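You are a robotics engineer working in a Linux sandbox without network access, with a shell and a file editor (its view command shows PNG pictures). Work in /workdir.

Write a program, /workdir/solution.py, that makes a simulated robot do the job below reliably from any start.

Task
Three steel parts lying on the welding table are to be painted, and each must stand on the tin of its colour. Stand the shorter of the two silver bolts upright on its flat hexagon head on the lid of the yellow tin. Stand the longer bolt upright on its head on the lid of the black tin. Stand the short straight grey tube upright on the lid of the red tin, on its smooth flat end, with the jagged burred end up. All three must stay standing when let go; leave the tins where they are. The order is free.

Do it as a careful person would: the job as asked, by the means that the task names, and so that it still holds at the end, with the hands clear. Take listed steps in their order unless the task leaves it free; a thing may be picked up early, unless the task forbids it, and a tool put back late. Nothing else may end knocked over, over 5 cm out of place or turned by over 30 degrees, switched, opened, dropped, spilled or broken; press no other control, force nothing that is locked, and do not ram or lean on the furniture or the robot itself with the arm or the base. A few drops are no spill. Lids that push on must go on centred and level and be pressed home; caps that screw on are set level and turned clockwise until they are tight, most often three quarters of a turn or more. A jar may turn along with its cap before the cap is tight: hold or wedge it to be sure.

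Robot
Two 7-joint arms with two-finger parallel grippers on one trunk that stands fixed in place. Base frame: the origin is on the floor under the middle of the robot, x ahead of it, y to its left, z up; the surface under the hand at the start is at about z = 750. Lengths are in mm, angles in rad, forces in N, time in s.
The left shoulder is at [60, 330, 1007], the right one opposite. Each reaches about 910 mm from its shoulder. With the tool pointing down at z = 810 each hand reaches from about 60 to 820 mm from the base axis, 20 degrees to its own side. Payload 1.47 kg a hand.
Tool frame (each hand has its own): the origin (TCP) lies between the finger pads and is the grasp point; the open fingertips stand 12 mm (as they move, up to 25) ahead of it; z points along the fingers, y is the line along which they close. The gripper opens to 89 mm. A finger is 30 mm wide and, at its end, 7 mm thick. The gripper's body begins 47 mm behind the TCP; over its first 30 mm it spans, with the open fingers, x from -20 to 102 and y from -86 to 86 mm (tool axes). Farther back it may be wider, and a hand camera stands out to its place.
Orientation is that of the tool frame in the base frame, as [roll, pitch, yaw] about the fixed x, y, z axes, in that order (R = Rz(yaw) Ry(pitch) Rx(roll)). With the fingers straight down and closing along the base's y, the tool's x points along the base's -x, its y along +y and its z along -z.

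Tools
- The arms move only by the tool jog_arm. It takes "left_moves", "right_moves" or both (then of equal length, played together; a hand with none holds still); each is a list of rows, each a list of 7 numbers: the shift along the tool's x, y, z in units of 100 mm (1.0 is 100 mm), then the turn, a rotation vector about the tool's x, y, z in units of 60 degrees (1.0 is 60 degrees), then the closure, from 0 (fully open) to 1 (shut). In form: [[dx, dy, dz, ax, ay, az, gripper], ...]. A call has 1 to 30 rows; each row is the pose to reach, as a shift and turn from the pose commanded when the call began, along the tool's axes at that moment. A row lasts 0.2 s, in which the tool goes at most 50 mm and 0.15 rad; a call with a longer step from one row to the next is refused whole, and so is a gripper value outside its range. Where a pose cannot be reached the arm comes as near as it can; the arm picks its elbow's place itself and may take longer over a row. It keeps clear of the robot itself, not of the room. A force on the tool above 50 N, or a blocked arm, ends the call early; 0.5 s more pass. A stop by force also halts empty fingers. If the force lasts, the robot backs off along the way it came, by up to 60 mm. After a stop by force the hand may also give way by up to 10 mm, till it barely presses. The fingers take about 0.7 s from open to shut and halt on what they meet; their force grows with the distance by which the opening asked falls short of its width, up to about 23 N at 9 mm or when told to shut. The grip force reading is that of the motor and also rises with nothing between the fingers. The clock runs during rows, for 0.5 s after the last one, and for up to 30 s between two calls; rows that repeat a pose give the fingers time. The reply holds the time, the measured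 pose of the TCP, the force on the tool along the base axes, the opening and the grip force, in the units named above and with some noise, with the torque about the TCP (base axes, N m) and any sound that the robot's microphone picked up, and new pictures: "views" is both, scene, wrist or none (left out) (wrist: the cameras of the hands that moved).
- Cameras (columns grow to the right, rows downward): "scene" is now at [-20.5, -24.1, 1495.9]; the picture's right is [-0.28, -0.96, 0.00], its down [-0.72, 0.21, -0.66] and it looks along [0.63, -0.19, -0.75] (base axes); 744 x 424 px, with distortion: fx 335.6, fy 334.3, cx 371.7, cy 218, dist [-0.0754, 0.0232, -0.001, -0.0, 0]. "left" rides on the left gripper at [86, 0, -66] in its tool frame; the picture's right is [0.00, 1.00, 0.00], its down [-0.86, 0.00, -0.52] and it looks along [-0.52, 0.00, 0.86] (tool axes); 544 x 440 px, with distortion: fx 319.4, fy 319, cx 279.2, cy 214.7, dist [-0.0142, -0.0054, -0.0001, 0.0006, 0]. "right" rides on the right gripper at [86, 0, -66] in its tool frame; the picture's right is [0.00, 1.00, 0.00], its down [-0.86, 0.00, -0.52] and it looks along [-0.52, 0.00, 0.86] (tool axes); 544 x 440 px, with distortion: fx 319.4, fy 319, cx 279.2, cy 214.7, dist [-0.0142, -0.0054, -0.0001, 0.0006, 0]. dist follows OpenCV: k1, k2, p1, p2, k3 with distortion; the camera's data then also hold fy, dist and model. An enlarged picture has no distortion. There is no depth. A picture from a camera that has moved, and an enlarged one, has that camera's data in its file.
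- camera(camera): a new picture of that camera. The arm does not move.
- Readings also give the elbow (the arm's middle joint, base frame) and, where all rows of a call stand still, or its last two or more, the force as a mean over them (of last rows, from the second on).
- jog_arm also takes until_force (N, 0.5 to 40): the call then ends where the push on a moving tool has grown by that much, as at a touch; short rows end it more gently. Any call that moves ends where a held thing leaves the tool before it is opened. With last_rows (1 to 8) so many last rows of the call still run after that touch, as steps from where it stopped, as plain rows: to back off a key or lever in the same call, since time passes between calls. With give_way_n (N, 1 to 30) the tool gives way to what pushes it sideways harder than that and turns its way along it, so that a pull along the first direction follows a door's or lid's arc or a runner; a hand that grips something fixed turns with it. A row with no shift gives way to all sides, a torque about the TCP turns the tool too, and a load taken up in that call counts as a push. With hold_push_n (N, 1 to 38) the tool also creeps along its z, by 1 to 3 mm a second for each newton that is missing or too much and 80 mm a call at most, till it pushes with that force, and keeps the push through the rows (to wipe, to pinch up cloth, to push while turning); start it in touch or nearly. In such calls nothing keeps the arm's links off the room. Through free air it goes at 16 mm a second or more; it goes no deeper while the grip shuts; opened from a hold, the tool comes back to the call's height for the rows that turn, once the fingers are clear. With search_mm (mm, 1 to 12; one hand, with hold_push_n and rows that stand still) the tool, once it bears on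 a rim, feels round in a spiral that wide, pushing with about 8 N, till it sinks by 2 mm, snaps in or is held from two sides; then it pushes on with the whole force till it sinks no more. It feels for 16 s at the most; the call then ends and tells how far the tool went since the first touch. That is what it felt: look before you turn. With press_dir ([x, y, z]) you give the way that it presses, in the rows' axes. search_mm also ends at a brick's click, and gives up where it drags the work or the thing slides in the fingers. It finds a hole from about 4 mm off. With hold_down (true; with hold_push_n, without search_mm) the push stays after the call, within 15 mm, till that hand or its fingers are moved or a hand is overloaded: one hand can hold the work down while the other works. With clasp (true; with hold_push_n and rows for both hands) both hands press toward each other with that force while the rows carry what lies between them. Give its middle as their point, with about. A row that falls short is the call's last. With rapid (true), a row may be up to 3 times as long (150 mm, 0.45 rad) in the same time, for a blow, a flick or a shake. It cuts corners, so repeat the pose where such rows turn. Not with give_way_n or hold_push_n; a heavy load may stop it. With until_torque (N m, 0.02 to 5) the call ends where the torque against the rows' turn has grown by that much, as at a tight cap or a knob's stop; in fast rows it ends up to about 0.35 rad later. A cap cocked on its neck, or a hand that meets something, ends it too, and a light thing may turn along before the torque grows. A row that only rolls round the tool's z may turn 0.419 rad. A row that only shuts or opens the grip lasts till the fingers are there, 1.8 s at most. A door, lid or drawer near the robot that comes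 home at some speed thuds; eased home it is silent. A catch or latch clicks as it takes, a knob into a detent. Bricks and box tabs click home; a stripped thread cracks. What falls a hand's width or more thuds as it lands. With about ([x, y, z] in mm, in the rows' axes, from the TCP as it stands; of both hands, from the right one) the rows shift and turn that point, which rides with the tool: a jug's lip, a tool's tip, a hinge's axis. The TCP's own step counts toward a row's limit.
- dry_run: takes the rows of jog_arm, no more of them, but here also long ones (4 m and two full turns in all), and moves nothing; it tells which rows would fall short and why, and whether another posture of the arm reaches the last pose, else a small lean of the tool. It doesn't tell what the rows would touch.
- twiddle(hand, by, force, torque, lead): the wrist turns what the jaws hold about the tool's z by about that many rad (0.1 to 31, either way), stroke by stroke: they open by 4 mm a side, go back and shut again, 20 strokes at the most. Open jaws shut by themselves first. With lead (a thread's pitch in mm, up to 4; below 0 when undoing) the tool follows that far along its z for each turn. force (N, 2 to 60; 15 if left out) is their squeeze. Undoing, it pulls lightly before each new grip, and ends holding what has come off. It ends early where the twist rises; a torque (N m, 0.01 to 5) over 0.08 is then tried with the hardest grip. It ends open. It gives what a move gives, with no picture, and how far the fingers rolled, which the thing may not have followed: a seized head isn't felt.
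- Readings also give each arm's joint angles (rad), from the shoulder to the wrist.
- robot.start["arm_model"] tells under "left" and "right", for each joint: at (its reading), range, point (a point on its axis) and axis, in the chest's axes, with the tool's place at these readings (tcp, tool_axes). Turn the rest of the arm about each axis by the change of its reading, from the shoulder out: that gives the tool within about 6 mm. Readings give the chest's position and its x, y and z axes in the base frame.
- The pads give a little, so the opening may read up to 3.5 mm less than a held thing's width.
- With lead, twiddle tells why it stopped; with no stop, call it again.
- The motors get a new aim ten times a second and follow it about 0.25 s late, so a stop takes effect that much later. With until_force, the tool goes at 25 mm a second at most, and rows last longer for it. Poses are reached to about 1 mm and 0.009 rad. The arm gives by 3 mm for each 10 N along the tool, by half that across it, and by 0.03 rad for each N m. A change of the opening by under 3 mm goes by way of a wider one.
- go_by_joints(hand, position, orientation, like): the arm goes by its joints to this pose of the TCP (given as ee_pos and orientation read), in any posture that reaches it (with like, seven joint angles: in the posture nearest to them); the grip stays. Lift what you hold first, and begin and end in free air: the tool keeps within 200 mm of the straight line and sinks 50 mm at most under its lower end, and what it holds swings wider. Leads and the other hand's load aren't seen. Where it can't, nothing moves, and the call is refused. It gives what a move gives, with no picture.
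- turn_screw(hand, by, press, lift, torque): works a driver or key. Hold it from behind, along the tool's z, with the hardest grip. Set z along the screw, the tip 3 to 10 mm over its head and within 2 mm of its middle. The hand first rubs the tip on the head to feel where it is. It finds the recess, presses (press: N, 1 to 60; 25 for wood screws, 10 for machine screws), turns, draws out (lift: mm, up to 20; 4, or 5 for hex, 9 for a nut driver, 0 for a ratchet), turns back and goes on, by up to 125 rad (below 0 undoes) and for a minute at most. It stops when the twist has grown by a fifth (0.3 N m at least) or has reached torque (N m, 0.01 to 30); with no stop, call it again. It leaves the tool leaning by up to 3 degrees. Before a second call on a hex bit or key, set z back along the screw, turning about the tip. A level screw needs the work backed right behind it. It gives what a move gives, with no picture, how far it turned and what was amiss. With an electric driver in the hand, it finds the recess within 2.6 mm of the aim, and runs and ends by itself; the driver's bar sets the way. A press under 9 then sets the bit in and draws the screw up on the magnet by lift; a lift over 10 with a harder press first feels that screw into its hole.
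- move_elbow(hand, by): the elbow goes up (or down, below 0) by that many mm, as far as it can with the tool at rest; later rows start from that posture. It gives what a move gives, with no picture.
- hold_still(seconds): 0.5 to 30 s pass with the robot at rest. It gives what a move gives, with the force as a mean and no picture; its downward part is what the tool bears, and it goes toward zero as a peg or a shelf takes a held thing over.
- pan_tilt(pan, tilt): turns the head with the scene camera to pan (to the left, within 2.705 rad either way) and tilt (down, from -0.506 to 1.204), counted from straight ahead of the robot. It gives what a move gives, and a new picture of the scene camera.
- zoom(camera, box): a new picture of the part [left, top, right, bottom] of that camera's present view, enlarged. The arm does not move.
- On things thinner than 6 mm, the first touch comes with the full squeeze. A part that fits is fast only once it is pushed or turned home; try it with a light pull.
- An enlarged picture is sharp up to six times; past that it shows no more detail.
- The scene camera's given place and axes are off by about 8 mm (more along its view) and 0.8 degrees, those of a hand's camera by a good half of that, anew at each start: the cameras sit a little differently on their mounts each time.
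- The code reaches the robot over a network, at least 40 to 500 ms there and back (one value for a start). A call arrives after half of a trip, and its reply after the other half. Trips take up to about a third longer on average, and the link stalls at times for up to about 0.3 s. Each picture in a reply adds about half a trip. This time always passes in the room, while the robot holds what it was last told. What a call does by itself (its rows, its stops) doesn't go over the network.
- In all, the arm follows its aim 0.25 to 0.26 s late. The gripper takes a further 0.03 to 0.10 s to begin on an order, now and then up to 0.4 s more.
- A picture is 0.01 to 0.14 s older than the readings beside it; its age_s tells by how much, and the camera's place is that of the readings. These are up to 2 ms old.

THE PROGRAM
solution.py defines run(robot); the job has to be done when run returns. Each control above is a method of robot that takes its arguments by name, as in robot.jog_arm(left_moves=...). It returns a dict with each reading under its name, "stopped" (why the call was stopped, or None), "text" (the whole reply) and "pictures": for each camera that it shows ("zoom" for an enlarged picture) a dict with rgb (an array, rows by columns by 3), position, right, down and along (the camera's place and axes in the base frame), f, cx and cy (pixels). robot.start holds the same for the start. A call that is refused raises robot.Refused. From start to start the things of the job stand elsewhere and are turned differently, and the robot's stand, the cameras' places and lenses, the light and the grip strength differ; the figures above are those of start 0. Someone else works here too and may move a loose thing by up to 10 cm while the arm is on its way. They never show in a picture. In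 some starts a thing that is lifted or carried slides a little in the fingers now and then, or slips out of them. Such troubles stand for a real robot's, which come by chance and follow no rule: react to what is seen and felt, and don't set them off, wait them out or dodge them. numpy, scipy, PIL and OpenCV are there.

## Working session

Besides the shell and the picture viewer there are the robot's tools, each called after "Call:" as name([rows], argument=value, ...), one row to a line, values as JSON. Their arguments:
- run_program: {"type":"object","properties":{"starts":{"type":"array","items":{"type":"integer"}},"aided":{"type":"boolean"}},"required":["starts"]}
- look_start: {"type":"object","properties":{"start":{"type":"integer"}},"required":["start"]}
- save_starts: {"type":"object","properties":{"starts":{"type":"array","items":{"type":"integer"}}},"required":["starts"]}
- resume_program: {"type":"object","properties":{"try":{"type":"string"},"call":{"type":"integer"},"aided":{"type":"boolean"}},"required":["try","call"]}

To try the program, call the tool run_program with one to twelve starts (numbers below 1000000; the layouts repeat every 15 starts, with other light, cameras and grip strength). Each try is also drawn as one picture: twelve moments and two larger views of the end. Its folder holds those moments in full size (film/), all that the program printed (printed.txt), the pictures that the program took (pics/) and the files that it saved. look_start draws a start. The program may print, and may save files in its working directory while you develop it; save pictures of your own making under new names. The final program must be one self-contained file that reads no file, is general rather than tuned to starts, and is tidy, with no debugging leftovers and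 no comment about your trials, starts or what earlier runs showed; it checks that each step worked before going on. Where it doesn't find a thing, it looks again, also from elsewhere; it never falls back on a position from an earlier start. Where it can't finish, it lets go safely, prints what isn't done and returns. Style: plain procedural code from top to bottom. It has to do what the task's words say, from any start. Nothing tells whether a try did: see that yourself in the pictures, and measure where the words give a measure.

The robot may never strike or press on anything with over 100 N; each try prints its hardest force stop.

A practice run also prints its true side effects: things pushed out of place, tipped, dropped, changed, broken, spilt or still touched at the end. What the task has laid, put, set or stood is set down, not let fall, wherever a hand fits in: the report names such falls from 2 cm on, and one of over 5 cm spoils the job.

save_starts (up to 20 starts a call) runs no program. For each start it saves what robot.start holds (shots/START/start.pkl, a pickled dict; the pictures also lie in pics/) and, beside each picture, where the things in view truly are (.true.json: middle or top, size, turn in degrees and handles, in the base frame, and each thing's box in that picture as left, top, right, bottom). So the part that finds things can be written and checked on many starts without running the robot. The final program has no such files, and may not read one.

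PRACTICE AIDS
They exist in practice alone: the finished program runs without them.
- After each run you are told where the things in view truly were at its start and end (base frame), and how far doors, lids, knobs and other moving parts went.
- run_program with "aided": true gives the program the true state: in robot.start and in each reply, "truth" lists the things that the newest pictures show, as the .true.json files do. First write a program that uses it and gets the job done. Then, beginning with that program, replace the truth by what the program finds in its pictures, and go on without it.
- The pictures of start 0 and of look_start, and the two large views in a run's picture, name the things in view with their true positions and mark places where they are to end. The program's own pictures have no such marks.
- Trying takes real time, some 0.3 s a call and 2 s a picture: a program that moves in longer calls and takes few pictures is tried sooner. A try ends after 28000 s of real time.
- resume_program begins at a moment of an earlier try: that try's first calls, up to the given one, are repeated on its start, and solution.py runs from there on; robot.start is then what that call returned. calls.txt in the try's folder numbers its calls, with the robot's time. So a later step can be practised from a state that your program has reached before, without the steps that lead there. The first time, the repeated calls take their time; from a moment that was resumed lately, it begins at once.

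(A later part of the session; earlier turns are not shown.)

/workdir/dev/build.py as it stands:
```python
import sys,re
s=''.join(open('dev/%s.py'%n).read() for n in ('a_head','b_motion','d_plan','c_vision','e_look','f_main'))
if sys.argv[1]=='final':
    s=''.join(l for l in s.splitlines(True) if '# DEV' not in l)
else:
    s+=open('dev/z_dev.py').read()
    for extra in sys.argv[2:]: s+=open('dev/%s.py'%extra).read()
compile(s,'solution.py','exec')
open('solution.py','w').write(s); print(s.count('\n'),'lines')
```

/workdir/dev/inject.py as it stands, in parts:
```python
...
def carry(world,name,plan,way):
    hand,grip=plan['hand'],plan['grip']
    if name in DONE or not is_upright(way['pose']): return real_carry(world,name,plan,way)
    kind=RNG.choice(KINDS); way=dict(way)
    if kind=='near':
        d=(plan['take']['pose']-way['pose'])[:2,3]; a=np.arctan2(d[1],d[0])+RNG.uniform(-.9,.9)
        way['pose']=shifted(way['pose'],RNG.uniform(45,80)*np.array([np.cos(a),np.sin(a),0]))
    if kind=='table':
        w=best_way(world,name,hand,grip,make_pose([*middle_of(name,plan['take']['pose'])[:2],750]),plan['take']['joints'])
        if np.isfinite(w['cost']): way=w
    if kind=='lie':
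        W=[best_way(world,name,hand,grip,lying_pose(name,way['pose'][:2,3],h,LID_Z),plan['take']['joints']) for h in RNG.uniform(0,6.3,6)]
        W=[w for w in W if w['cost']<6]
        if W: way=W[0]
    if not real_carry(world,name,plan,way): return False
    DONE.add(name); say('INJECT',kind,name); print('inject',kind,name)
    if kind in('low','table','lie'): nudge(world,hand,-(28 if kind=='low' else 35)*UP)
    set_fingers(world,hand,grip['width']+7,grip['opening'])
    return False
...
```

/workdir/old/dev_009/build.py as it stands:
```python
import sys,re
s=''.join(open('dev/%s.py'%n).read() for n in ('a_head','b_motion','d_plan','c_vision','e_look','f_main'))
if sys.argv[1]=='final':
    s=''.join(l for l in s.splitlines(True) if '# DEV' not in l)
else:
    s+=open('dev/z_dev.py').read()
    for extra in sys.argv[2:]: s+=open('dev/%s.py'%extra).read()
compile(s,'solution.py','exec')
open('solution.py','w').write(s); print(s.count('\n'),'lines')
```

```bash
cd /workdir; grep -E ' (1[34][0-9]|17[0-9]|25[0-9])\.[0-9] s' runs/009_start49/calls.txt | awk 'NR%4==0' | tr '\n' ';'; echo; for r in 008_start50 009_start54 008_start55 008_start56 008_start47 009_start52 009_start58; do echo $r; grep -E '==|LOST|INJECT' runs/$r/log.txt | cut -c1-110 | sed 's/== PLAN//; s/cost [0-9.]*//' ; done
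```

```text
83 133.2 s zoom;87 139.8 s jog_arm;91 143.3 s zoom;105 173.6 s jog_arm;109 176.8 s zoom;151 250.7 s go_by_joints;155 252.3 s zoom;159 259.6 s zoom;
008_start50
  44.5  short bolt right lay lean 0 w14  [ 554 -139] 0 -> [ 554 -139] -40
  71.3  short bolt right lay lean -20 w14  [ 628 -165] 0 -> [ 554 -139] -40
 103.8  short bolt right STAND lean 44 w14  [ 554 -139] -40 -> [ 789 -135] up lid
 124.8 INJECT near short bolt
 126.4 LOST short bolt [ 698. -118.  933.]
 156.8  short bolt right STAND lean 49 w14  [ 710 -132] up -> [ 789 -135] up lid
 183.9  tube right STAND lean 44 w34  [464 179] -179 -> [748 148] up lid
 210.2 INJECT low tube
 212.8 LOST tube [741. 143. 930.]
 225.7  tube left STAND lean 44 w34  [752 155] up lid -> [748 148] up lid
 259.3  long bolt right lay lean 0 w14  [561   2] 0 -> [554 -79] -40
 293.2  long bolt right STAND lean 44 w14  [554 -79] -40 -> [619 172] up lid
 316.9 INJECT near long bolt
 318.9 LOST long bolt [562. 103. 935.]
 334.0  long bolt left lay lean 0 w64  [627 117] 4 -> [561  62] -59
 374.5  long bolt right STAND lean 44 w14  [561  62] -59 -> [619 172] up lid
009_start54
  50.3  short bolt left lay lean -20 w14  [ 453 -141] 0 -> [401 -61] -100
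  72.7 LOST short bolt [ 460. -139.  898.]
  85.2  short bolt right lay lean 0 w22  [ 459 -138] -5 -> [393 -81] -100
 113.2  short bolt right lay lean -20 w22  [496 -69] -2 -> [393 -81] -100
 154.3  short bolt right STAND lean 44 w14  [393 -81] -100 -> [ 816 -128] up lid
 175.1 LOST short bolt [ 387. -100.  914.]
 238.2  short bolt right STAND lean 49 w14  [391 -87] up -> [ 816 -128] up lid
 260.0 INJECT lie short bolt
 263.9 LOST short bolt [ 796. -133.  882.]
 306.1  short bolt right STAND lean 49 w14  [ 812 -126] -163 lid -> [ 816 -128] up lid
 340.8  long bolt right lay lean -20 w14  [461  -1] 0 -> [401  -1] -80
 364.8 LOST long bolt [402.  -6. 820.]
 377.3  long bolt right STAND lean 44 w14  [416   3] -101 -> [ 551 -135] up lid
 398.5 LOST long bolt [420. -57. 912.]
 412.6  long bolt left lay lean 0 w14  [399  42] 68 -> [401  -1] 119
 445.6  long bolt right STAND lean 44 w14  [401  -1] 119 -> [ 551 -135] up lid
 472.5 INJECT near long bolt
 474.0 LOST long bolt [ 504. -152.  935.]
 488.7  tube right STAND lean 44 w34  [363 180] -179 -> [511 128] up lid
 516.7 LOST tube [356. 184. 845.]
 534.1  tube left STAND lean 44 w34  [400 158] -157 -> [511 128] up lid
 564.2 INJECT lie tube
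 567.0 LOST tube [505. 116. 884.]
 581.2  tube left STAND lean 44 w34  [512 128] -119 lid -> [511 128] up lid
008_start55
  56.3  tube right STAND lean 44 w34  [362 181] 179 -> [782  61] up lid
  80.2 INJECT table tube
  82.9 LOST tube [369. 174. 824.]
  98.1  tube left STAND lean 44 w34  [361 184] up -> [782  61] up lid
 132.6  short bolt right STAND lean 38 w14  [ 453 -140] -1 -> [ 689 -132] up lid
 155.8 INJECT near short bolt
 157.4 LOST short bolt [ 619. -134.  932.]
 170.4  short bolt left STAND lean 44 w14  [ 585 -126] 140 -> [ 689 -132] up lid
 205.4  long bolt right lay lean 0 w14  [460   2] 0 -> [400   2] -19
 237.0  long bolt right STAND lean 44 w14  [400   2] -19 -> [630  53] up lid
 262.8 INJECT lie long bolt
 265.5 LOST long bolt [620.  64. 884.]
 313.4  long bolt right lay lean 0 w14  [ 695 -112] 83 lid -> [520   2] 119
 364.1  long bolt right lay lean 0 w14  [ 695 -112] 83 lid -> [520   2] 119
 417.7  long bolt right lay lean 0 w14  [ 694 -112] 84 lid -> [520   2] 119
 516.6  long bolt right lay lean -20 w14  [617  64] -36 lid -> [520 -58] -80
 556.5  long bolt left STAND lean 31 w14  [519 -70] 97 -> [630  53] up lid
008_start56
  54.4  short bolt right STAND lean 31 w14  [504 -88] 0 -> [ 805 -123] up lid
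  82.3 INJECT near short bolt
  84.3 LOST short bolt [ 738. -105.  931.]
 100.8  short bolt right STAND lean 44 w14  [633 -55] -76 -> [ 805 -123] up lid
 141.7  long bolt left STAND lean 31 w14  [511  52] 0 -> [736   0] up lid
 159.6  long bolt right STAND lean 38 w14  [451  12] -1 -> [736   0] up lid
 184.5 INJECT near long bolt
 186.2 LOST long bolt [659.  13. 934.]
 206.7  long bolt left lay lean 0 w14  [681  42] 88 -> [571  -8] 100
 244.8  long bolt left STAND lean 44 w14  [571  -8] 100 -> [736   0] up lid
 286.6  tube right STAND lean 44 w34  [414 232] 179 -> [642 189] up lid
 315.4 INJECT near tube
 317.2 LOST tube [573. 165. 959.]
 333.6  tube left STAND lean 44 w34  [501 129] -145 -> [642 189] up lid
008_start47
  54.6  short bolt right lay lean 0 w14  [ 555 -140] -1 -> [ 555 -140] -40
  89.1  short bolt right STAND lean 44 w14  [ 555 -140] -40 -> [850 -90] up lid
 116.0 INJECT near short bolt
 117.7 LOST short bolt [ 793. -118.  932.]
 137.5  short bolt right STAND lean 44 w14  [ 805 -183] -105 -> [850 -90] up lid
 208.8  short bolt right STAND lean 44 w14  [ 805 -183] -105 -> [830   5] up lid
 251.3  long bolt left lay lean 0 w14  [563   1] 0 -> [503   1] 40
 290.7  long bolt left STAND lean 44 w14  [503   1] 40 -> [706  33] up lid
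 318.9 INJECT hover long bolt
 320.7 LOST long bolt [691.  20. 936.]
 338.5  long bolt left STAND lean 44 w14  [705  32] up lid -> [706  33] up lid
 368.1  tube left STAND lean 31 w34  [464 179] -179 -> [658 317] up lid
 397.4 INJECT near tube
 399.2 LOST tube [600. 283. 956.]
 416.1  tube left STAND lean 44 w34  [551 269] -161 -> [658 317] up lid
009_start52
  56.5  short bolt right lay lean 0 w14  [ 554 -139] 1 -> [ 554 -139] -40
  88.1  short bolt right lay lean 0 w14  [ 590 -179] 0 -> [ 554 -139] -40
 128.5  short bolt right STAND lean 44 w14  [ 554 -139] -40 -> [874 -87] up lid
 164.0 INJECT lie short bolt
 167.3 LOST short bolt [856. -89. 883.]
 216.2  short bolt right STAND lean 38 w14  [873 -86] -172 lid -> [874 -87] up lid
 273.9  short bolt right STAND lean 38 w14  [873 -86] -172 lid -> [874 -89] up lid
 317.6  long bolt right lay lean 0 w14  [561  -1] 0 -> [561 -61] -40
 357.6  long bolt right STAND lean 44 w14  [561 -61] -40 -> [683 162] up lid
 388.9 INJECT near long bolt
 390.8 LOST long bolt [660. 110. 936.]
 405.9  long bolt left lay lean 0 w64  [632 119] 136 -> [621  59] 160
 448.5  long bolt left STAND lean 44 w14  [621  59] 160 -> [683 162] up lid
 494.4  tube left STAND lean 38 w34  [463 179] -179 -> [656 290] up lid
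 528.1 INJECT lie tube
 531.2 LOST tube [644. 285. 924.]
 549.3  tube left STAND lean 44 w34  [657 291] up lid -> [656 290] up lid
009_start58
  53.0  short bolt right lay lean 0 w14  [ 506 -191] 0 -> [ 446 -131] -59
  96.2  short bolt right STAND lean 44 w14  [ 446 -131] -59 -> [ 790 -120] up lid
 128.0 INJECT low short bolt
 131.1 LOST short bolt [ 772. -108.  905.]
 149.8  short bolt right STAND lean 44 w14  [ 788 -117] up lid -> [ 790 -120] up lid
 181.1  tube right STAND lean 44 w34  [413 129] 179 -> [750  87] up lid
 216.4 INJECT low tube
 219.5 LOST tube [743.  79. 930.]
 235.3  tube left STAND lean 44 w34  [748  87] up lid -> [750  87] up lid
 273.7  long bolt left lay lean 0 w14  [513 -50] 0 -> [453 -50] 20
 317.2  long bolt left STAND lean 44 w14  [453 -50] 20 -> [ 641 -186] up lid
 350.8 INJECT hover long bolt
 353.5 LOST long bolt [ 621. -184.  936.]
 369.3  long bolt right STAND lean 44 w14  [ 639 -192] up lid -> [ 641 -186] up lid
```

Call:
resume_program(try="009_start49", call=109, aided=true)

```text
start 49: the program ran to its end; ended at 179 s after 1 calls; force stops 0; side effects: none; picture: runs/015_start49/film.png
truly, at the start (base frame, mm): 40 mm hex bolt middle [604.0, -140.0, 759.0], turned -90.0 degrees; yellow enamel tin middle [898.0, -158.0, 800.0], turned -23.0 degrees; 55 mm hex bolt middle [612.0, 0.0, 759.0], turned -90.0 degrees; black enamel tin middle [803.0, 201.0, 800.0], turned -174.0 degrees; tube stub middle [515.0, 180.0, 767.0], turned -90.0 degrees; primer tin middle [672.0, 160.0, 800.0], turned 132.0 degrees
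truly, at the end (base frame, mm): 40 mm hex bolt middle [896.0, -157.0, 874.0], turned -104.0 degrees; yellow enamel tin middle [898.0, -158.0, 800.0], turned -23.0 degrees; 55 mm hex bolt middle [612.0, 0.0, 759.0], turned -90.0 degrees; black enamel tin middle [803.0, 201.0, 800.0], turned -174.0 degrees; tube stub middle [515.0, 180.0, 767.0], turned -90.0 degrees; primer tin middle [672.0, 160.0, 800.0], turned 132.0 degrees
truly, parts that move: locking pliers lever turns from 0 (shut) to 30 (open) degrees: 0 at the start, 0 to 0 on the way, 0 at the end
```

Call:
resume_program(try="013_start49", call=491, aided=true)

```text
start 49: the program ran to its end; ended at 774 s after 1 calls; force stops 0; side effects: stub was dropped, not set down; bolt was dropped, not set down; picture: runs/016_start49/film.png
truly, at the start (base frame, mm): 40 mm hex bolt middle [604.0, -140.0, 759.0], turned -90.0 degrees; yellow enamel tin middle [898.0, -158.0, 800.0], turned -23.0 degrees; 55 mm hex bolt middle [612.0, 0.0, 759.0], turned -90.0 degrees; black enamel tin middle [803.0, 201.0, 800.0], turned -174.0 degrees; tube stub middle [515.0, 180.0, 767.0], turned -90.0 degrees; primer tin middle [672.0, 160.0, 800.0], turned 132.0 degrees
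truly, at the end (base frame, mm): 40 mm hex bolt middle [896.0, -157.0, 874.0], turned -104.0 degrees; yellow enamel tin middle [898.0, -158.0, 800.0], turned -23.0 degrees; 55 mm hex bolt middle [732.0, -48.0, 759.0], turned 93.0 degrees; black enamel tin middle [803.0, 201.0, 800.0], turned -174.0 degrees; tube stub middle [726.0, 294.0, 767.0], turned -49.0 degrees; primer tin middle [672.0, 160.0, 800.0], turned 132.0 degrees; locking pliers middle [920.0, 357.0, 758.0], turned 167.0 degrees; locking pliers lever middle [940.0, 359.0, 758.0], turned to 0.0 degrees (shut 0.0, open 30.0)
truly, parts that move: locking pliers lever turns from 0 (shut) to 30 (open) degrees: 0 at the start, 0 to 0 on the way, 0 at the end; locking pliers lever turns from 0 (shut) to 30 (open) degrees: 0 at the start, 0 to 0 on the way, 0 at the end; tube tote handle turns from 0 (shut) to 95 (open) degrees: 0 at the start, 0 to 0 on the way, 0 at the end; locking pliers lever turns from 0 (shut) to 30 (open) degrees: 0 at the start, 0 to 0 on the way, 0 at the end; locking pliers lever turns from 0 (shut) to 30 (open) degrees: 0 at the start, 0 to 0 on the way, 0 at the end
```

```bash
cd /workdir; grep -E ' (27[4-5]|32[5-6]|459|460)\.[0-9] s' runs/009_start57/calls.txt | awk 'NR%3==0' | tr '\n' ';'; tail -1 runs/009_start57/calls.txt; cat runs/009_start57/printed.txt; awk '$1>513' runs/009_start57/log.txt | cut -c1-190
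```

```text
158 274.9 s zoom;184 325.3 s zoom;187 326.9 s zoom;260 459.9 s zoom;314 554.3 s zoom
inject near long bolt
inject near tube
inject near short bolt
clock 550 real 1287 {'PLAN': 9, 'LOST': 3, 'FAILED': 1, 'REFUSED': 0}
 515.4    . r swing 0.00 [380.1, -428.4, 1070.2] miss 0.5 0.002 gap 89.0 0.0 F [0.3, 0.6, -0.6] q [-0.3  -0.49 -0.    2.21  0.    1.42 -1.35]  
 515.4 #107 is_still_there scene long bolt 0.67 [780 -55] up lid; 0.38 [767 -55] up lid  TRUE [778 -52 882] yaw -22 tilt 0
 515.4 #108 is_still_there scene tube 0.62 [652 282] up lid; 0.54 [659 285] up lid  TRUE [646 280 905] yaw 135 tilt 0
 515.4 == PLAN short bolt right STAND lean 49 w14 cost 3.3 [571 -65] up -> [ 615 -115] up lid
 519.8    . r fingers [380.1, -428.4, 1070.2]  gap 39.4 0.1 F [0.3, 0.5, -0.1] q [-0.3  -0.49 -0.    2.21  0.    1.42 -1.35]  
 519.8 route 46 [1070.  910.]
 522.7    . r swing 0.01 [558.8, -49.7, 910.8] miss 1.2 0.003 gap 39.4 0.0 F [-0.3, 1.3, -0.4] q [ 0.74  0.44  0.02  1.72 -0.77  1.18 -1.1 ]  
 525.5    . r jog 6 [557.1, -48.5, 881.9] miss 1.7 0.007 gap 39.4 0.0 F [0.4, 1.5, -0.8] q [ 0.75  0.48  0.01  1.75 -0.79  1.14 -1.04]  
 529.8    . r jog 18 [558.8, -49.2, 793.3] miss 0.7 0.003 gap 39.4 0.1 F [-0.4, 0.4, 0.3] q [ 0.74  0.64 -0.    1.75 -0.85  1.01 -0.93]  
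 531.5    . r fingers [558.7, -49.2, 793.2]  gap 13.7 28.1 F [0.0, -0.7, -0.3] q [ 0.74  0.64 -0.    1.75 -0.85  1.01 -0.93]  
 531.5 route 32 [933. 933.]
 533.5    . r jog 6 [557.0, -47.8, 932.4] miss 2.3 0.002 gap 13.7 27.8 F [0.0, -0.1, -0.8] q [ 0.73  0.42  0.04  1.7  -0.76  1.23 -1.13]  
 535.0    . r jog 3 [604.0, -99.9, 933.7] miss 1.7 0.003 gap 13.7 27.8 F [-0.2, 0.3, -0.5] q [ 0.64  0.42 -0.    1.7  -0.78  1.14 -1.22]  
 535.0 #109 refit16 right yellow tin 0.66 [ 614 -114] up; 0.34 [ 548 -177] up  TRUE [ 613 -114  800] yaw 60 tilt 0
 537.9    . r jog 8 [602.1, -98.9, 905.8] miss 1.0 0.003 gap 13.7 27.5 F [0.9, -0.1, -1.3] q [ 0.64  0.45 -0.01  1.73 -0.8   1.09 -1.17]  
 542.8    . r jog 24 [602.0, -98.4, 893.2] miss 6.3 0.003 gap 13.7 28.6 F [-0.2, -0.3, 0.5] q [ 0.64  0.47 -0.01  1.74 -0.81  1.08 -1.15] stopped in row 20 (right hand): the force on the too
 542.8 bears True dz 0.1
 542.8 wall (array([0.82, 0.9 ]), 24)
 542.8 held short bolt [-0.4  0.3  0.4] tilt 0
 545.2    . r fingers [602.2, -98.6, 893.2]  gap 39.7 0.2 F [0.3, 1.0, 0.8] q [ 0.64  0.47 -0.01  1.74 -0.81  1.08 -1.15]  
 547.0    . r jog 5 [575.4, -66.1, 942.5] miss 1.4 0.002 gap 39.7 0.0 F [0.0, -0.1, 0.2] q [ 0.69  0.41  0.03  1.69 -0.77  1.22 -1.17]  
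 547.0 route 37 [ 962. 1070.]
 548.0    . r jog 1 [575.7, -65.7, 962.9] miss 0.6 0.002 gap 39.7 0.1 F [0.2, -0.5, 0.9] q [ 0.69  0.39  0.04  1.66 -0.76  1.25 -1.2 ]  
 550.0    . r swing 0.02 [380.0, -429.0, 1070.7] miss 0.7 0.005 gap 39.7 0.1 F [0.1, 0.2, 0.0] q [-0.28 -0.49 -0.02  2.21 -0.    1.42 -0.64]  
 550.0 #110 is_still_there scene yellow tin 0.74 [ 613 -118] up; 0.05 [587 -83] up  TRUE [ 613 -114  800] yaw 60 tilt 0
 550.0 #111 is_still_there scene black tin 0.80 [782 -55] up; 0.06 [753 -24] up  TRUE [780 -53 800] yaw 11 tilt 0
 550.0 #112 is_still_there scene red tin 0.70 [650 281] up; 0.14 [622 305] up  TRUE [647 279 800] yaw 92 tilt 0
 550.0 #113 is_still_there scene short bolt 0.58 [ 614 -120] up lid; 0.37 [ 603 -117] up lid  TRUE [ 614 -114  874] yaw -61 tilt 0
 550.0 #114 is_still_there scene long bolt 0.66 [779 -55] up lid; 0.37 [767 -55] up lid  TRUE [778 -52 882] yaw -22 tilt 0
 550.0 #115 is_still_there scene tube 0.63 [652 282] up lid; 0.54 [659 285] up lid  TRUE [646 280 905] yaw 135 tilt 0
```

Call:
resume_program(try="009_start57", call=260, aided=true)

```text
start 57: the program ran to its end; ended at 462 s after 1 calls; force stops 0; side effects: none; picture: runs/017_start57/film.png
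truly, at the start (base frame, mm): 40 mm hex bolt middle [404.0, -90.0, 759.0], turned -90.0 degrees; yellow enamel tin middle [613.0, -114.0, 800.0], turned 60.0 degrees; 55 mm hex bolt middle [412.0, 50.0, 759.0], turned -90.0 degrees; black enamel tin middle [780.0, -53.0, 800.0], turned 11.0 degrees; tube stub middle [315.0, 230.0, 767.0], turned -90.0 degrees; primer tin middle [647.0, 279.0, 800.0], turned 92.0 degrees
truly, at the end (base frame, mm): 40 mm hex bolt middle [404.0, -90.0, 759.0], turned -90.0 degrees; yellow enamel tin middle [613.0, -114.0, 800.0], turned 60.0 degrees; 55 mm hex bolt middle [778.0, -52.0, 882.0], turned -22.0 degrees; black enamel tin middle [780.0, -53.0, 800.0], turned 11.0 degrees; tube stub middle [646.0, 280.0, 905.0], turned 135.0 degrees; primer tin middle [647.0, 279.0, 800.0], turned 92.0 degrees; tube handle middle [583.0, -336.0, 764.0], turned -148.0 degrees; clevis arm middle [452.0, -705.0, 777.0], turned -86.0 degrees
truly, parts that move: locking pliers lever turns from 0 (shut) to 30 (open) degrees: 0 at the start, 0 to 0 on the way, 0 at the end; locking pliers lever turns from 0 (shut) to 30 (open) degrees: 0 at the start, 0 to 0 on the way, 0 at the end; locking pliers lever turns from 0 (shut) to 30 (open) degrees: 0 at the start, 0 to 0 on the way, 0 at the end; locking pliers lever turns from 0 (shut) to 30 (open) degrees: 0 at the start, 0 to 0 on the way, 0 at the end; locking pliers lever turns from 0 (shut) to 30 (open) degrees: 0 at the start, 0 to 0 on the way, 0 at the end
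```

```bash
cd /workdir; sed -i "s/^KINDS=.*/KINDS=['near']/; s/RNG.uniform(-.9,.9)/RNG.uniform(-1.7,1.7)/" dev/inject.py; python3 dev/build.py dev inject; python3 dev/t_plan.py 0 3 9 12 2>&1 | cut -c1-170
```

```text
1395 lines
0 short r lay   lean   0 w14 c 0.0/1.0 dq [ 0.1 -0.1  0.6] q [0.  0.1 0.8 0.9] to [0. 0.] -40 okTrue lvl (815, 0, 7, 0, 0.1, 0.84) zmax 815 edge 218 1s
0 short r STAND lean  44 w14 c 0.0/0.0 dq [ 0.3 -1.1  4.5] q [0.  0.8 0.5 2. ] dir 44 okTrue lvl (918, 0, 41, 0, 0.11, 0.58) zmax 932 edge 224 0s
0 tube  l STAND lean  31 w34 c 1.4/2.4 dq [ 0.2  0.2 -3.4] q [-0.  -1.8  0.4 -1.1] dir 12 okTrue lvl (899, 0, 29, 0, 0.08, 0.24) zmax 956 edge 108 0s
0 long  l lay   lean   0 w14 c 0.3/1.4 dq [ 0.1 -0.2  0.7] q [ 0.   0.1  0.7 -1.9] to [-60.   0.] 40 okTrue lvl (815, 0, 8, 0, 0.1, 0.83) zmax 815 edge 162 2s
0 long  l STAND lean  44 w14 c 0.0/0.0 dq [-1.6 -0.3  1.1] q [-0.  -0.9  1.1 -1.3] dir 35 okTrue lvl (898, 0, 21, 0, 0.08, 1.19) zmax 935 edge 168 0s
3 long  l lay   lean -20 w14 c 0.0/2.0 dq [0.1 0.5 1.4] q [-0.  -0.3  1.  -0.8] to [-60.   0.] 80 okTrue lvl (819, 0, 13, 0, 0.12, 0.62) zmax 819 edge 157 2s
3 long  l STAND lean  44 w14 c 0.0/0.0 dq [-2.  -0.4  0.2] q [-0.  -0.7  0.4 -2.2] dir 3 okTrue lvl (898, 0, 23, 0, 0.09, 0.45) zmax 935 edge 159 0s
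3 short r lay   lean   0 w14 c 0.0/1.0 dq [ 0.1 -0.1  0.6] q [0.  0.1 0.7 0.9] to [0. 0.] -40 okTrue lvl (815, 0, 7, 0, 0.1, 0.83) zmax 815 edge 218 2s
3 short r STAND lean  44 w14 c 0.0/0.0 dq [-1.3 -0.3  1.5] q [-0.  -0.8  1.4 -1.1] dir -60 okTrue lvl (898, 0, 23, 0, 0.07, 1.44) zmax 932 edge 220 0s
3 tube  r STAND lean  44 w34 c 0.0/0.1 dq [ 2.4  0.1 -0.6] q [0.  1.  0.7 1.6] dir 84 okTrue lvl (858, 20, 24, 0, 0.1, 0.68) zmax 978 edge 106 0s
9 short l lay   lean -20 w14 c 1.2/5.2 dq [ 0.8 -0.1  3.8] q [0.  0.5 0.5 1.8] to [-52.  80.] -100 okTrue lvl (899, 0, 40, 0, 0.1, 0.55) zmax 899 edge 155 2s
9 short r STAND lean  44 w14 c 0.3/0.3 dq [-2.8 -0.3  0.9] q [-0.  -1.   0.4 -1.8] dir -12 okTrue lvl (918, 0, 25, 0, 0.1, 0.47) zmax 932 edge 153 0s
9 long  r lay   lean -20 w14 c 0.0/2.0 dq [0.2 0.5 1.3] q [-0.  -0.3  0.9 -0.7] to [-60.   0.] -80 okTrue lvl (819, 0, 13, 0, 0.11, 0.47) zmax 819 edge 157 1s
9 long  r STAND lean  44 w14 c 0.0/0.0 dq [-2.3  0.4  1.6] q [-0.  -0.8  1.2 -0.9] dir -60 okTrue lvl (898, 0, 25, 0, 0.09, 0.88) zmax 935 edge 136 0s
9 tube  r STAND lean  44 w34 c 0.6/0.6 dq [ 2.1  0.4 -1. ] q [0.  0.9 1.1 1.2] dir 116 okTrue lvl (938, 0, 23, 0, 0.09, 0.94) zmax 958 edge 106 0s
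12 long  r STAND lean  38 w14 c 0.2/0.7 dq [-1.4 -0.6  1.2] q [-0.  -1.   1.  -1.4] dir -36 okTrue lvl (919, 0, 25, 0, 0.06, 1.07) zmax 934 edge 231 0s
12 tube  l lay   lean -20 w34 c 0.0/1.5 dq [ 0.3 -0.1  0.5] q [-0.   0.5  0.7  0.7] to [ 60. -60.] -140 okTrue lvl (818, 0, 8, 0, 0.07, 0.86) zmax 818 edge 116 2s
12 tube  l STAND lean  44 w34 c 0.1/0.1 dq [ 2.3  0.  -1.4] q [0.  1.1 0.9 1.2] dir -60 okTrue lvl (898, 0, 31, 0, 0.07, 0.9) zmax 958 edge 169 0s
12 short l STAND lean  31 w14 c 0.1/1.1 dq [-1.5 -0.3  1.4] q [-0.  -1.1  1.2 -1.1] dir 28 okTrue lvl (899, 0, 21, 0, 0.08, 1.24) zmax 930 edge 227 0s
```

Call:
run_program(starts=[62,63,65,66,70,71,73,76], aided=true)

```text
start 62: the program ran to its end; ended at 536 s after 327 calls; force stops 0; side effects: none; picture: runs/018_start62/film.png
truly, at the start (base frame, mm): 40 mm hex bolt middle [554.0, -140.0, 759.0], turned -90.0 degrees; yellow enamel tin middle [848.0, -90.0, 800.0], turned -109.0 degrees; 55 mm hex bolt middle [562.0, 0.0, 759.0], turned -90.0 degrees; black enamel tin middle [706.0, 33.0, 800.0], turned 8.0 degrees; tube stub middle [465.0, 180.0, 767.0], turned -90.0 degrees; primer tin middle [658.0, 318.0, 800.0], turned 17.0 degrees
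truly, at the end (base frame, mm): 40 mm hex bolt middle [850.0, -89.0, 874.0], turned -165.0 degrees; yellow enamel tin middle [848.0, -90.0, 800.0], turned -109.0 degrees; 55 mm hex bolt middle [706.0, 33.0, 882.0], turned -175.0 degrees; black enamel tin middle [706.0, 33.0, 800.0], turned 8.0 degrees; tube stub middle [657.0, 316.0, 905.0], turned 113.0 degrees; primer tin middle [658.0, 318.0, 800.0], turned 16.0 degrees
truly, parts that move: locking pliers lever turns from 0 (shut) to 30 (open) degrees: 0 at the start, 0 to 0 on the way, 0 at the end; locking pliers lever turns from 0 (shut) to 30 (open) degrees: 0 at the start, 0 to 0 on the way, 0 at the end; locking pliers lever turns from 0 (shut) to 30 (open) degrees: 0 at the start, 0 to 0 on the way, 0 at the end; tube tote handle turns from 0 (shut) to 95 (open) degrees: 0 at the start, 0 to 0 on the way, 0 at the end
inject near short bolt
inject near long bolt
inject near tube
clock 533 real 1139 {'PLAN': 11, 'LOST': 3, 'FAILED': 0, 'REFUSED': 0}

start 63: the program ran to its end; ended at 488 s after 274 calls; force stops 0; side effects: stub was dropped, not set down; bolt was dropped, not set down; picture: runs/018_start63/film.png
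truly, at the start (base frame, mm): 40 mm hex bolt middle [554.0, -190.0, 759.0], turned -90.0 degrees; yellow enamel tin middle [667.0, -69.0, 800.0], turned 92.0 degrees; 55 mm hex bolt middle [562.0, -50.0, 759.0], turned -90.0 degrees; black enamel tin middle [868.0, 100.0, 800.0], turned -35.0 degrees; tube stub middle [465.0, 130.0, 767.0], turned -90.0 degrees; primer tin middle [616.0, 164.0, 800.0], turned -68.0 degrees
truly, at the end (base frame, mm): 40 mm hex bolt middle [667.0, -70.0, 874.0], turned -147.0 degrees; yellow enamel tin middle [667.0, -69.0, 800.0], turned 92.0 degrees; 55 mm hex bolt middle [858.0, 149.0, 882.0], turned -126.0 degrees; black enamel tin middle [858.0, 150.0, 800.0], turned -37.0 degrees; tube stub middle [616.0, 163.0, 905.0], turned -164.0 degrees; primer tin middle [616.0, 164.0, 800.0], turned -68.0 degrees
truly, parts that move: locking pliers lever turns from 0 (shut) to 30 (open) degrees: 0 at the start, 0 to 0 on the way, 0 at the end; locking pliers lever turns from 0 (shut) to 30 (open) degrees: 0 at the start, 0 to 0 on the way, 0 at the end; locking pliers lever turns from 0 (shut) to 30 (open) degrees: 0 at the start, 0 to 0 on the way, 0 at the end; tube tote handle turns from 0 (shut) to 95 (open) degrees: 0 at the start, 0 to 0 on the way, 0 at the end; locking pliers lever turns from 0 (shut) to 30 (open) degrees: 0 at the start, 0 to 0 on the way, 0 at the end; locking pliers lever turns from 0 (shut) to 30 (open) degrees: 0 at the start, 0 to 0 on the way, 0 at the end
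inject near long bolt
inject near short bolt
inject near tube
clock 484 real 994 {'PLAN': 9, 'LOST': 3, 'FAILED': 0, 'REFUSED': 0}

start 65: the program ran to its end; ended at 1042 s after 597 calls; force stops 0; side effects: stub was dropped, not set down; picture: runs/018_start65/film.png
truly, at the start (base frame, mm): 40 mm hex bolt middle [554.0, -140.0, 759.0], turned -90.0 degrees; yellow enamel tin middle [790.0, -134.0, 800.0], turned 37.0 degrees; 55 mm hex bolt middle [562.0, 0.0, 759.0], turned -90.0 degrees; black enamel tin middle [620.0, 171.0, 800.0], turned -46.0 degrees; tube stub middle [465.0, 180.0, 767.0], turned -90.0 degrees; primer tin middle [749.0, 147.0, 800.0], turned 165.0 degrees
truly, at the end (base frame, mm): 40 mm hex bolt middle [790.0, -135.0, 874.0], turned -46.0 degrees; yellow enamel tin middle [790.0, -134.0, 800.0], turned 37.0 degrees; 55 mm hex bolt middle [562.0, 0.0, 759.0], turned -90.0 degrees; black enamel tin middle [616.0, 172.0, 800.0], turned -46.0 degrees; tube stub middle [675.0, 162.0, 805.0], turned -173.0 degrees; primer tin middle [749.0, 147.0, 800.0], turned 165.0 degrees
truly, parts that move: locking pliers lever turns from 0 (shut) to 30 (open) degrees: 0 at the start, 0 to 0 on the way, 0 at the end; locking pliers lever turns from 0 (shut) to 30 (open) degrees: 0 at the start, 0 to 0 on the way, 0 at the end; locking pliers lever turns from 0 (shut) to 30 (open) degrees: 0 at the start, 0 to 0 on the way, 0 at the end; tube tote handle turns from 0 (shut) to 95 (open) degrees: 0 at the start, 0 to 0 on the way, 0 at the end; locking pliers lever turns from 0 (shut) to 30 (open) degrees: 0 at the start, 0 to 0 on the way, 0 at the end; locking pliers lever turns from 0 (shut) to 30 (open) degrees: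 -0 at the start, -0 to -0 on the way, 0 at the end; locking pliers lever turns from 0 (shut) to 30 (open) degrees: 0 at the start, 0 to 0 on the way, 0 at the end; locking pliers lever turns from 0 (shut) to 30 (open) degrees: 0 at the start, 0 to 0 on the way, 0 at the end
inject near short bolt
inject near tube
Traceback (most recent call last):
  File "solution.py", line 1368, in run
    try: job(Spy(robot))
         ~~~^^^^^^^^^^^^
  File "solution.py", line 1315, in run
    move_part(world, name, plan)
    ~~~~~~~~~^^^^^^^^^^^^^^^^^^^
  File "solution.py", line 1224, in move_part
    show_plan(world, name, plan)  # DEV
    ~~~~~~~~~^^^^^^^^^^^^^^^^^^^
  File "solution.py", line 1362, in show_plan
    if sum('FAILED' in l for l in LINES)>12: raise RuntimeError('too many failures')
                                             ^^^^^^^^^^^^^^^^^^^^^^^^^^^^^^^^^^^^^^^
RuntimeError: too many failures

clock 1040 real 2059 {'PLAN': 18, 'LOST': 2, 'FAILED': 14, 'REFUSED': 0}

start 66: the program ran to its end; ended at 785 s after 434 calls; force stops 0; side effects: stub was dropped, not set down; bolt was dropped, not set down; picture: runs/018_start66/film.png
truly, at the start (base frame, mm): 40 mm hex bolt middle [554.0, -190.0, 759.0], turned -90.0 degrees; yellow enamel tin middle [697.0, -152.0, 800.0], turned -17.0 degrees; 55 mm hex bolt middle [562.0, -50.0, 759.0], turned -90.0 degrees; black enamel tin middle [839.0, -59.0, 800.0], turned -50.0 degrees; tube stub middle [465.0, 130.0, 767.0], turned -90.0 degrees; primer tin middle [662.0, 387.0, 800.0], turned 76.0 degrees
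truly, at the end (base frame, mm): 40 mm hex bolt middle [699.0, -154.0, 874.0], turned -39.0 degrees; yellow enamel tin middle [697.0, -152.0, 800.0], turned -17.0 degrees; 55 mm hex bolt middle [837.0, -59.0, 882.0], turned 170.0 degrees; black enamel tin middle [839.0, -59.0, 800.0], turned -50.0 degrees; tube stub middle [665.0, 387.0, 905.0], turned 48.0 degrees; primer tin middle [662.0, 387.0, 800.0], turned 76.0 degrees
truly, parts that move: locking pliers lever turns from 0 (shut) to 30 (open) degrees: 0 at the start, 0 to 0 on the way, 0 at the end; locking pliers lever turns from 0 (shut) to 30 (open) degrees: 0 at the start, 0 to 0 on the way, 0 at the end; locking pliers lever turns from 0 (shut) to 30 (open) degrees: 0 at the start, 0 to 0 on the way, 0 at the end; tube tote handle turns from 0 (shut) to 95 (open) degrees: 0 at the start, 0 to 0 on the way, 0 at the end; locking pliers lever turns from 0 (shut) to 30 (open) degrees: 0 at the start, 0 to 0 on the way, 0 at the end; locking pliers lever turns from 0 (shut) to 30 (open) degrees: 0 at the start, 0 to 0 on the way, 0 at the end
inject near long bolt
inject near short bolt
inject near tube
clock 783 real 1503 {'PLAN': 15, 'LOST': 9, 'FAILED': 0, 'REFUSED': 0}

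start 70: the program ran to its end; ended at 1030 s after 658 calls; force stops 0; side effects: bolt was dropped, not set down; picture: runs/018_start70/film.png
truly, at the start (base frame, mm): 40 mm hex bolt middle [454.0, -140.0, 759.0], turned -90.0 degrees; yellow enamel tin middle [691.0, -132.0, 800.0], turned 40.0 degrees; 55 mm hex bolt middle [462.0, 0.0, 759.0], turned -90.0 degrees; black enamel tin middle [630.0, 52.0, 800.0], turned 110.0 degrees; tube stub middle [365.0, 180.0, 767.0], turned -90.0 degrees; primer tin middle [785.0, 60.0, 800.0], turned -147.0 degrees
truly, at the end (base frame, mm): 40 mm hex bolt middle [638.0, -83.0, 774.0], turned -126.0 degrees; yellow enamel tin middle [691.0, -132.0, 800.0], turned 40.0 degrees; 55 mm hex bolt middle [462.0, 0.0, 759.0], turned -90.0 degrees; black enamel tin middle [630.0, 52.0, 800.0], turned 110.0 degrees; tube stub middle [350.0, 407.0, 767.0], turned -150.0 degrees; primer tin middle [785.0, 60.0, 800.0], turned -147.0 degrees; tube handle middle [634.0, -385.0, 764.0], turned -148.0 degrees
truly, parts that move: locking pliers lever turns from 0 (shut) to 30 (open) degrees: 0 at the start, 0 to 0 on the way, 0 at the end; locking pliers lever turns from 0 (shut) to 30 (open) degrees: 0 at the start, 0 to 0 on the way, 0 at the end; tube tote handle turns from 0 (shut) to 95 (open) degrees: 0 at the start, 0 to 0 on the way, 0 at the end; locking pliers lever turns from 0 (shut) to 30 (open) degrees: 0 at the start, 0 to 0 on the way, 0 at the end; locking pliers lever turns from 0 (shut) to 30 (open) degrees: 0 at the start, 0 to 0 on the way, 0 at the end; locking pliers lever turns from 0 (shut) to 30 (open) degrees: 0 at the start, 0 to 0 on the way, 0 at the end; locking pliers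 lever turns from 0 (shut) to 30 (open) degrees: 0 at the start, 0 to 0 on the way, 0 at the end; locking pliers lever turns from 0 (shut) to 30 (open) degrees: 0 at the start, 0 to 0 on the way, 0 at the end
inject near short bolt
Traceback (most recent call last):
  File "solution.py", line 1368, in run
    try: job(Spy(robot))
         ~~~^^^^^^^^^^^^
  File "solution.py", line 1315, in run
    move_part(world, name, plan)
    ~~~~~~~~~^^^^^^^^^^^^^^^^^^^
  File "solution.py", line 1224, in move_part
    show_plan(world, name, plan)  # DEV
    ~~~~~~~~~^^^^^^^^^^^^^^^^^^^
  File "solution.py", line 1362, in show_plan
    if sum('FAILED' in l for l in LINES)>12: raise RuntimeError('too many failures')
                                             ^^^^^^^^^^^^^^^^^^^^^^^^^^^^^^^^^^^^^^^
RuntimeError: too many failures

clock 1029 real 2126 {'PLAN': 16, 'LOST': 2, 'FAILED': 14, 'REFUSED': 0}

start 71: the program ran to its end; ended at 426 s after 275 calls; force stops 0; side effects: none; picture: runs/018_start71/film.png
truly, at the start (base frame, mm): 40 mm hex bolt middle [504.0, -90.0, 759.0], turned -90.0 degrees; yellow enamel tin middle [809.0, -125.0, 800.0], turned 90.0 degrees; 55 mm hex bolt middle [512.0, 50.0, 759.0], turned -90.0 degrees; black enamel tin middle [734.0, 0.0, 800.0], turned -156.0 degrees; tube stub middle [415.0, 230.0, 767.0], turned -90.0 degrees; primer tin middle [640.0, 187.0, 800.0], turned 74.0 degrees; tube handle middle [683.0, -336.0, 764.0], turned -148.0 degrees
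truly, at the end (base frame, mm): 40 mm hex bolt middle [808.0, -122.0, 874.0], turned 99.0 degrees; yellow enamel tin middle [809.0, -125.0, 800.0], turned 90.0 degrees; 55 mm hex bolt middle [735.0, 0.0, 882.0], turned -54.0 degrees; black enamel tin middle [734.0, 0.0, 800.0], turned -156.0 degrees; tube stub middle [639.0, 186.0, 905.0], turned 173.0 degrees; primer tin middle [641.0, 187.0, 800.0], turned 74.0 degrees; tube handle middle [683.0, -336.0, 764.0], turned -148.0 degrees; clevis arm middle [552.0, -705.0, 777.0], turned -86.0 degrees
truly, parts that move: locking pliers lever turns from 0 (shut) to 30 (open) degrees: 0 at the start, 0 to 0 on the way, 0 at the end; locking pliers lever turns from 0 (shut) to 30 (open) degrees: 0 at the start, 0 to 0 on the way, 0 at the end; locking pliers lever turns from 0 (shut) to 30 (open) degrees: 0 at the start, 0 to 0 on the way, 0 at the end
inject near short bolt
inject near long bolt
inject near tube
clock 423 real 937 {'PLAN': 10, 'LOST': 3, 'FAILED': 1, 'REFUSED': 0}

start 73: the program ran to its end; ended at 454 s after 286 calls; force stops 0; side effects: bolt was dropped, not set down; stub was dropped, not set down; picture: runs/018_start73/film.png
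truly, at the start (base frame, mm): 40 mm hex bolt middle [504.0, -190.0, 759.0], turned -90.0 degrees; yellow enamel tin middle [791.0, -121.0, 800.0], turned -158.0 degrees; 55 mm hex bolt middle [512.0, -50.0, 759.0], turned -90.0 degrees; black enamel tin middle [641.0, -187.0, 800.0], turned -173.0 degrees; tube stub middle [415.0, 130.0, 767.0], turned -90.0 degrees; primer tin middle [751.0, 87.0, 800.0], turned -10.0 degrees; tube handle middle [683.0, -436.0, 764.0], turned -148.0 degrees
truly, at the end (base frame, mm): 40 mm hex bolt middle [794.0, -123.0, 874.0], turned 152.0 degrees; yellow enamel tin middle [791.0, -121.0, 800.0], turned -158.0 degrees; 55 mm hex bolt middle [642.0, -190.0, 882.0], turned -156.0 degrees; black enamel tin middle [641.0, -187.0, 800.0], turned -173.0 degrees; tube stub middle [751.0, 84.0, 905.0], turned 101.0 degrees; primer tin middle [751.0, 87.0, 800.0], turned -10.0 degrees; tube handle middle [683.0, -436.0, 764.0], turned -148.0 degrees
truly, parts that move: locking pliers lever turns from 0 (shut) to 30 (open) degrees: 0 at the start, 0 to 0 on the way, 0 at the end; locking pliers lever turns from 0 (shut) to 30 (open) degrees: 0 at the start, 0 to 0 on the way, 0 at the end; locking pliers lever turns from 0 (shut) to 30 (open) degrees: 0 at the start, 0 to 0 on the way, 0 at the end; locking pliers lever turns from 0 (shut) to 30 (open) degrees: 0 at the start, 0 to 0 on the way, 0 at the end
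inject near short bolt
inject near tube
inject near long bolt
clock 451 real 969 {'PLAN': 10, 'LOST': 6, 'FAILED': 0, 'REFUSED': 0}

start 76: the program ran to its end; ended at 539 s after 303 calls; force stops 0; side effects: bolt was dropped, not set down; bolt was dropped, not set down; picture: runs/018_start76/film.png
truly, at the start (base frame, mm): 40 mm hex bolt middle [454.0, -140.0, 759.0], turned -90.0 degrees; yellow enamel tin middle [678.0, -150.0, 800.0], turned 145.0 degrees; 55 mm hex bolt middle [462.0, 0.0, 759.0], turned -90.0 degrees; black enamel tin middle [844.0, -49.0, 800.0], turned 116.0 degrees; tube stub middle [365.0, 180.0, 767.0], turned -90.0 degrees; primer tin middle [546.0, 194.0, 800.0], turned 110.0 degrees
truly, at the end (base frame, mm): 40 mm hex bolt middle [677.0, -151.0, 874.0], turned -153.0 degrees; yellow enamel tin middle [678.0, -150.0, 800.0], turned 145.0 degrees; 55 mm hex bolt middle [845.0, -50.0, 882.0], turned 168.0 degrees; black enamel tin middle [844.0, -49.0, 800.0], turned 116.0 degrees; tube stub middle [545.0, 193.0, 905.0], turned 7.0 degrees; primer tin middle [546.0, 194.0, 800.0], turned 110.0 degrees; tube handle middle [634.0, -385.0, 764.0], turned -148.0 degrees
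truly, parts that move: locking pliers lever turns from 0 (shut) to 30 (open) degrees: 0 at the start, 0 to 0 on the way, 0 at the end; locking pliers lever turns from 0 (shut) to 30 (open) degrees: 0 at the start, 0 to 0 on the way, 0 at the end; locking pliers lever turns from 0 (shut) to 30 (open) degrees: 0 at the start, 0 to 0 on the way, 0 at the end; locking pliers lever turns from 0 (shut) to 30 (open) degrees: 0 at the start, 0 to 0 on the way, 0 at the end
inject near long bolt
inject near short bolt
inject near tube
clock 534 real 1088 {'PLAN': 11, 'LOST': 6, 'FAILED': 1, 'REFUSED': 0}
```

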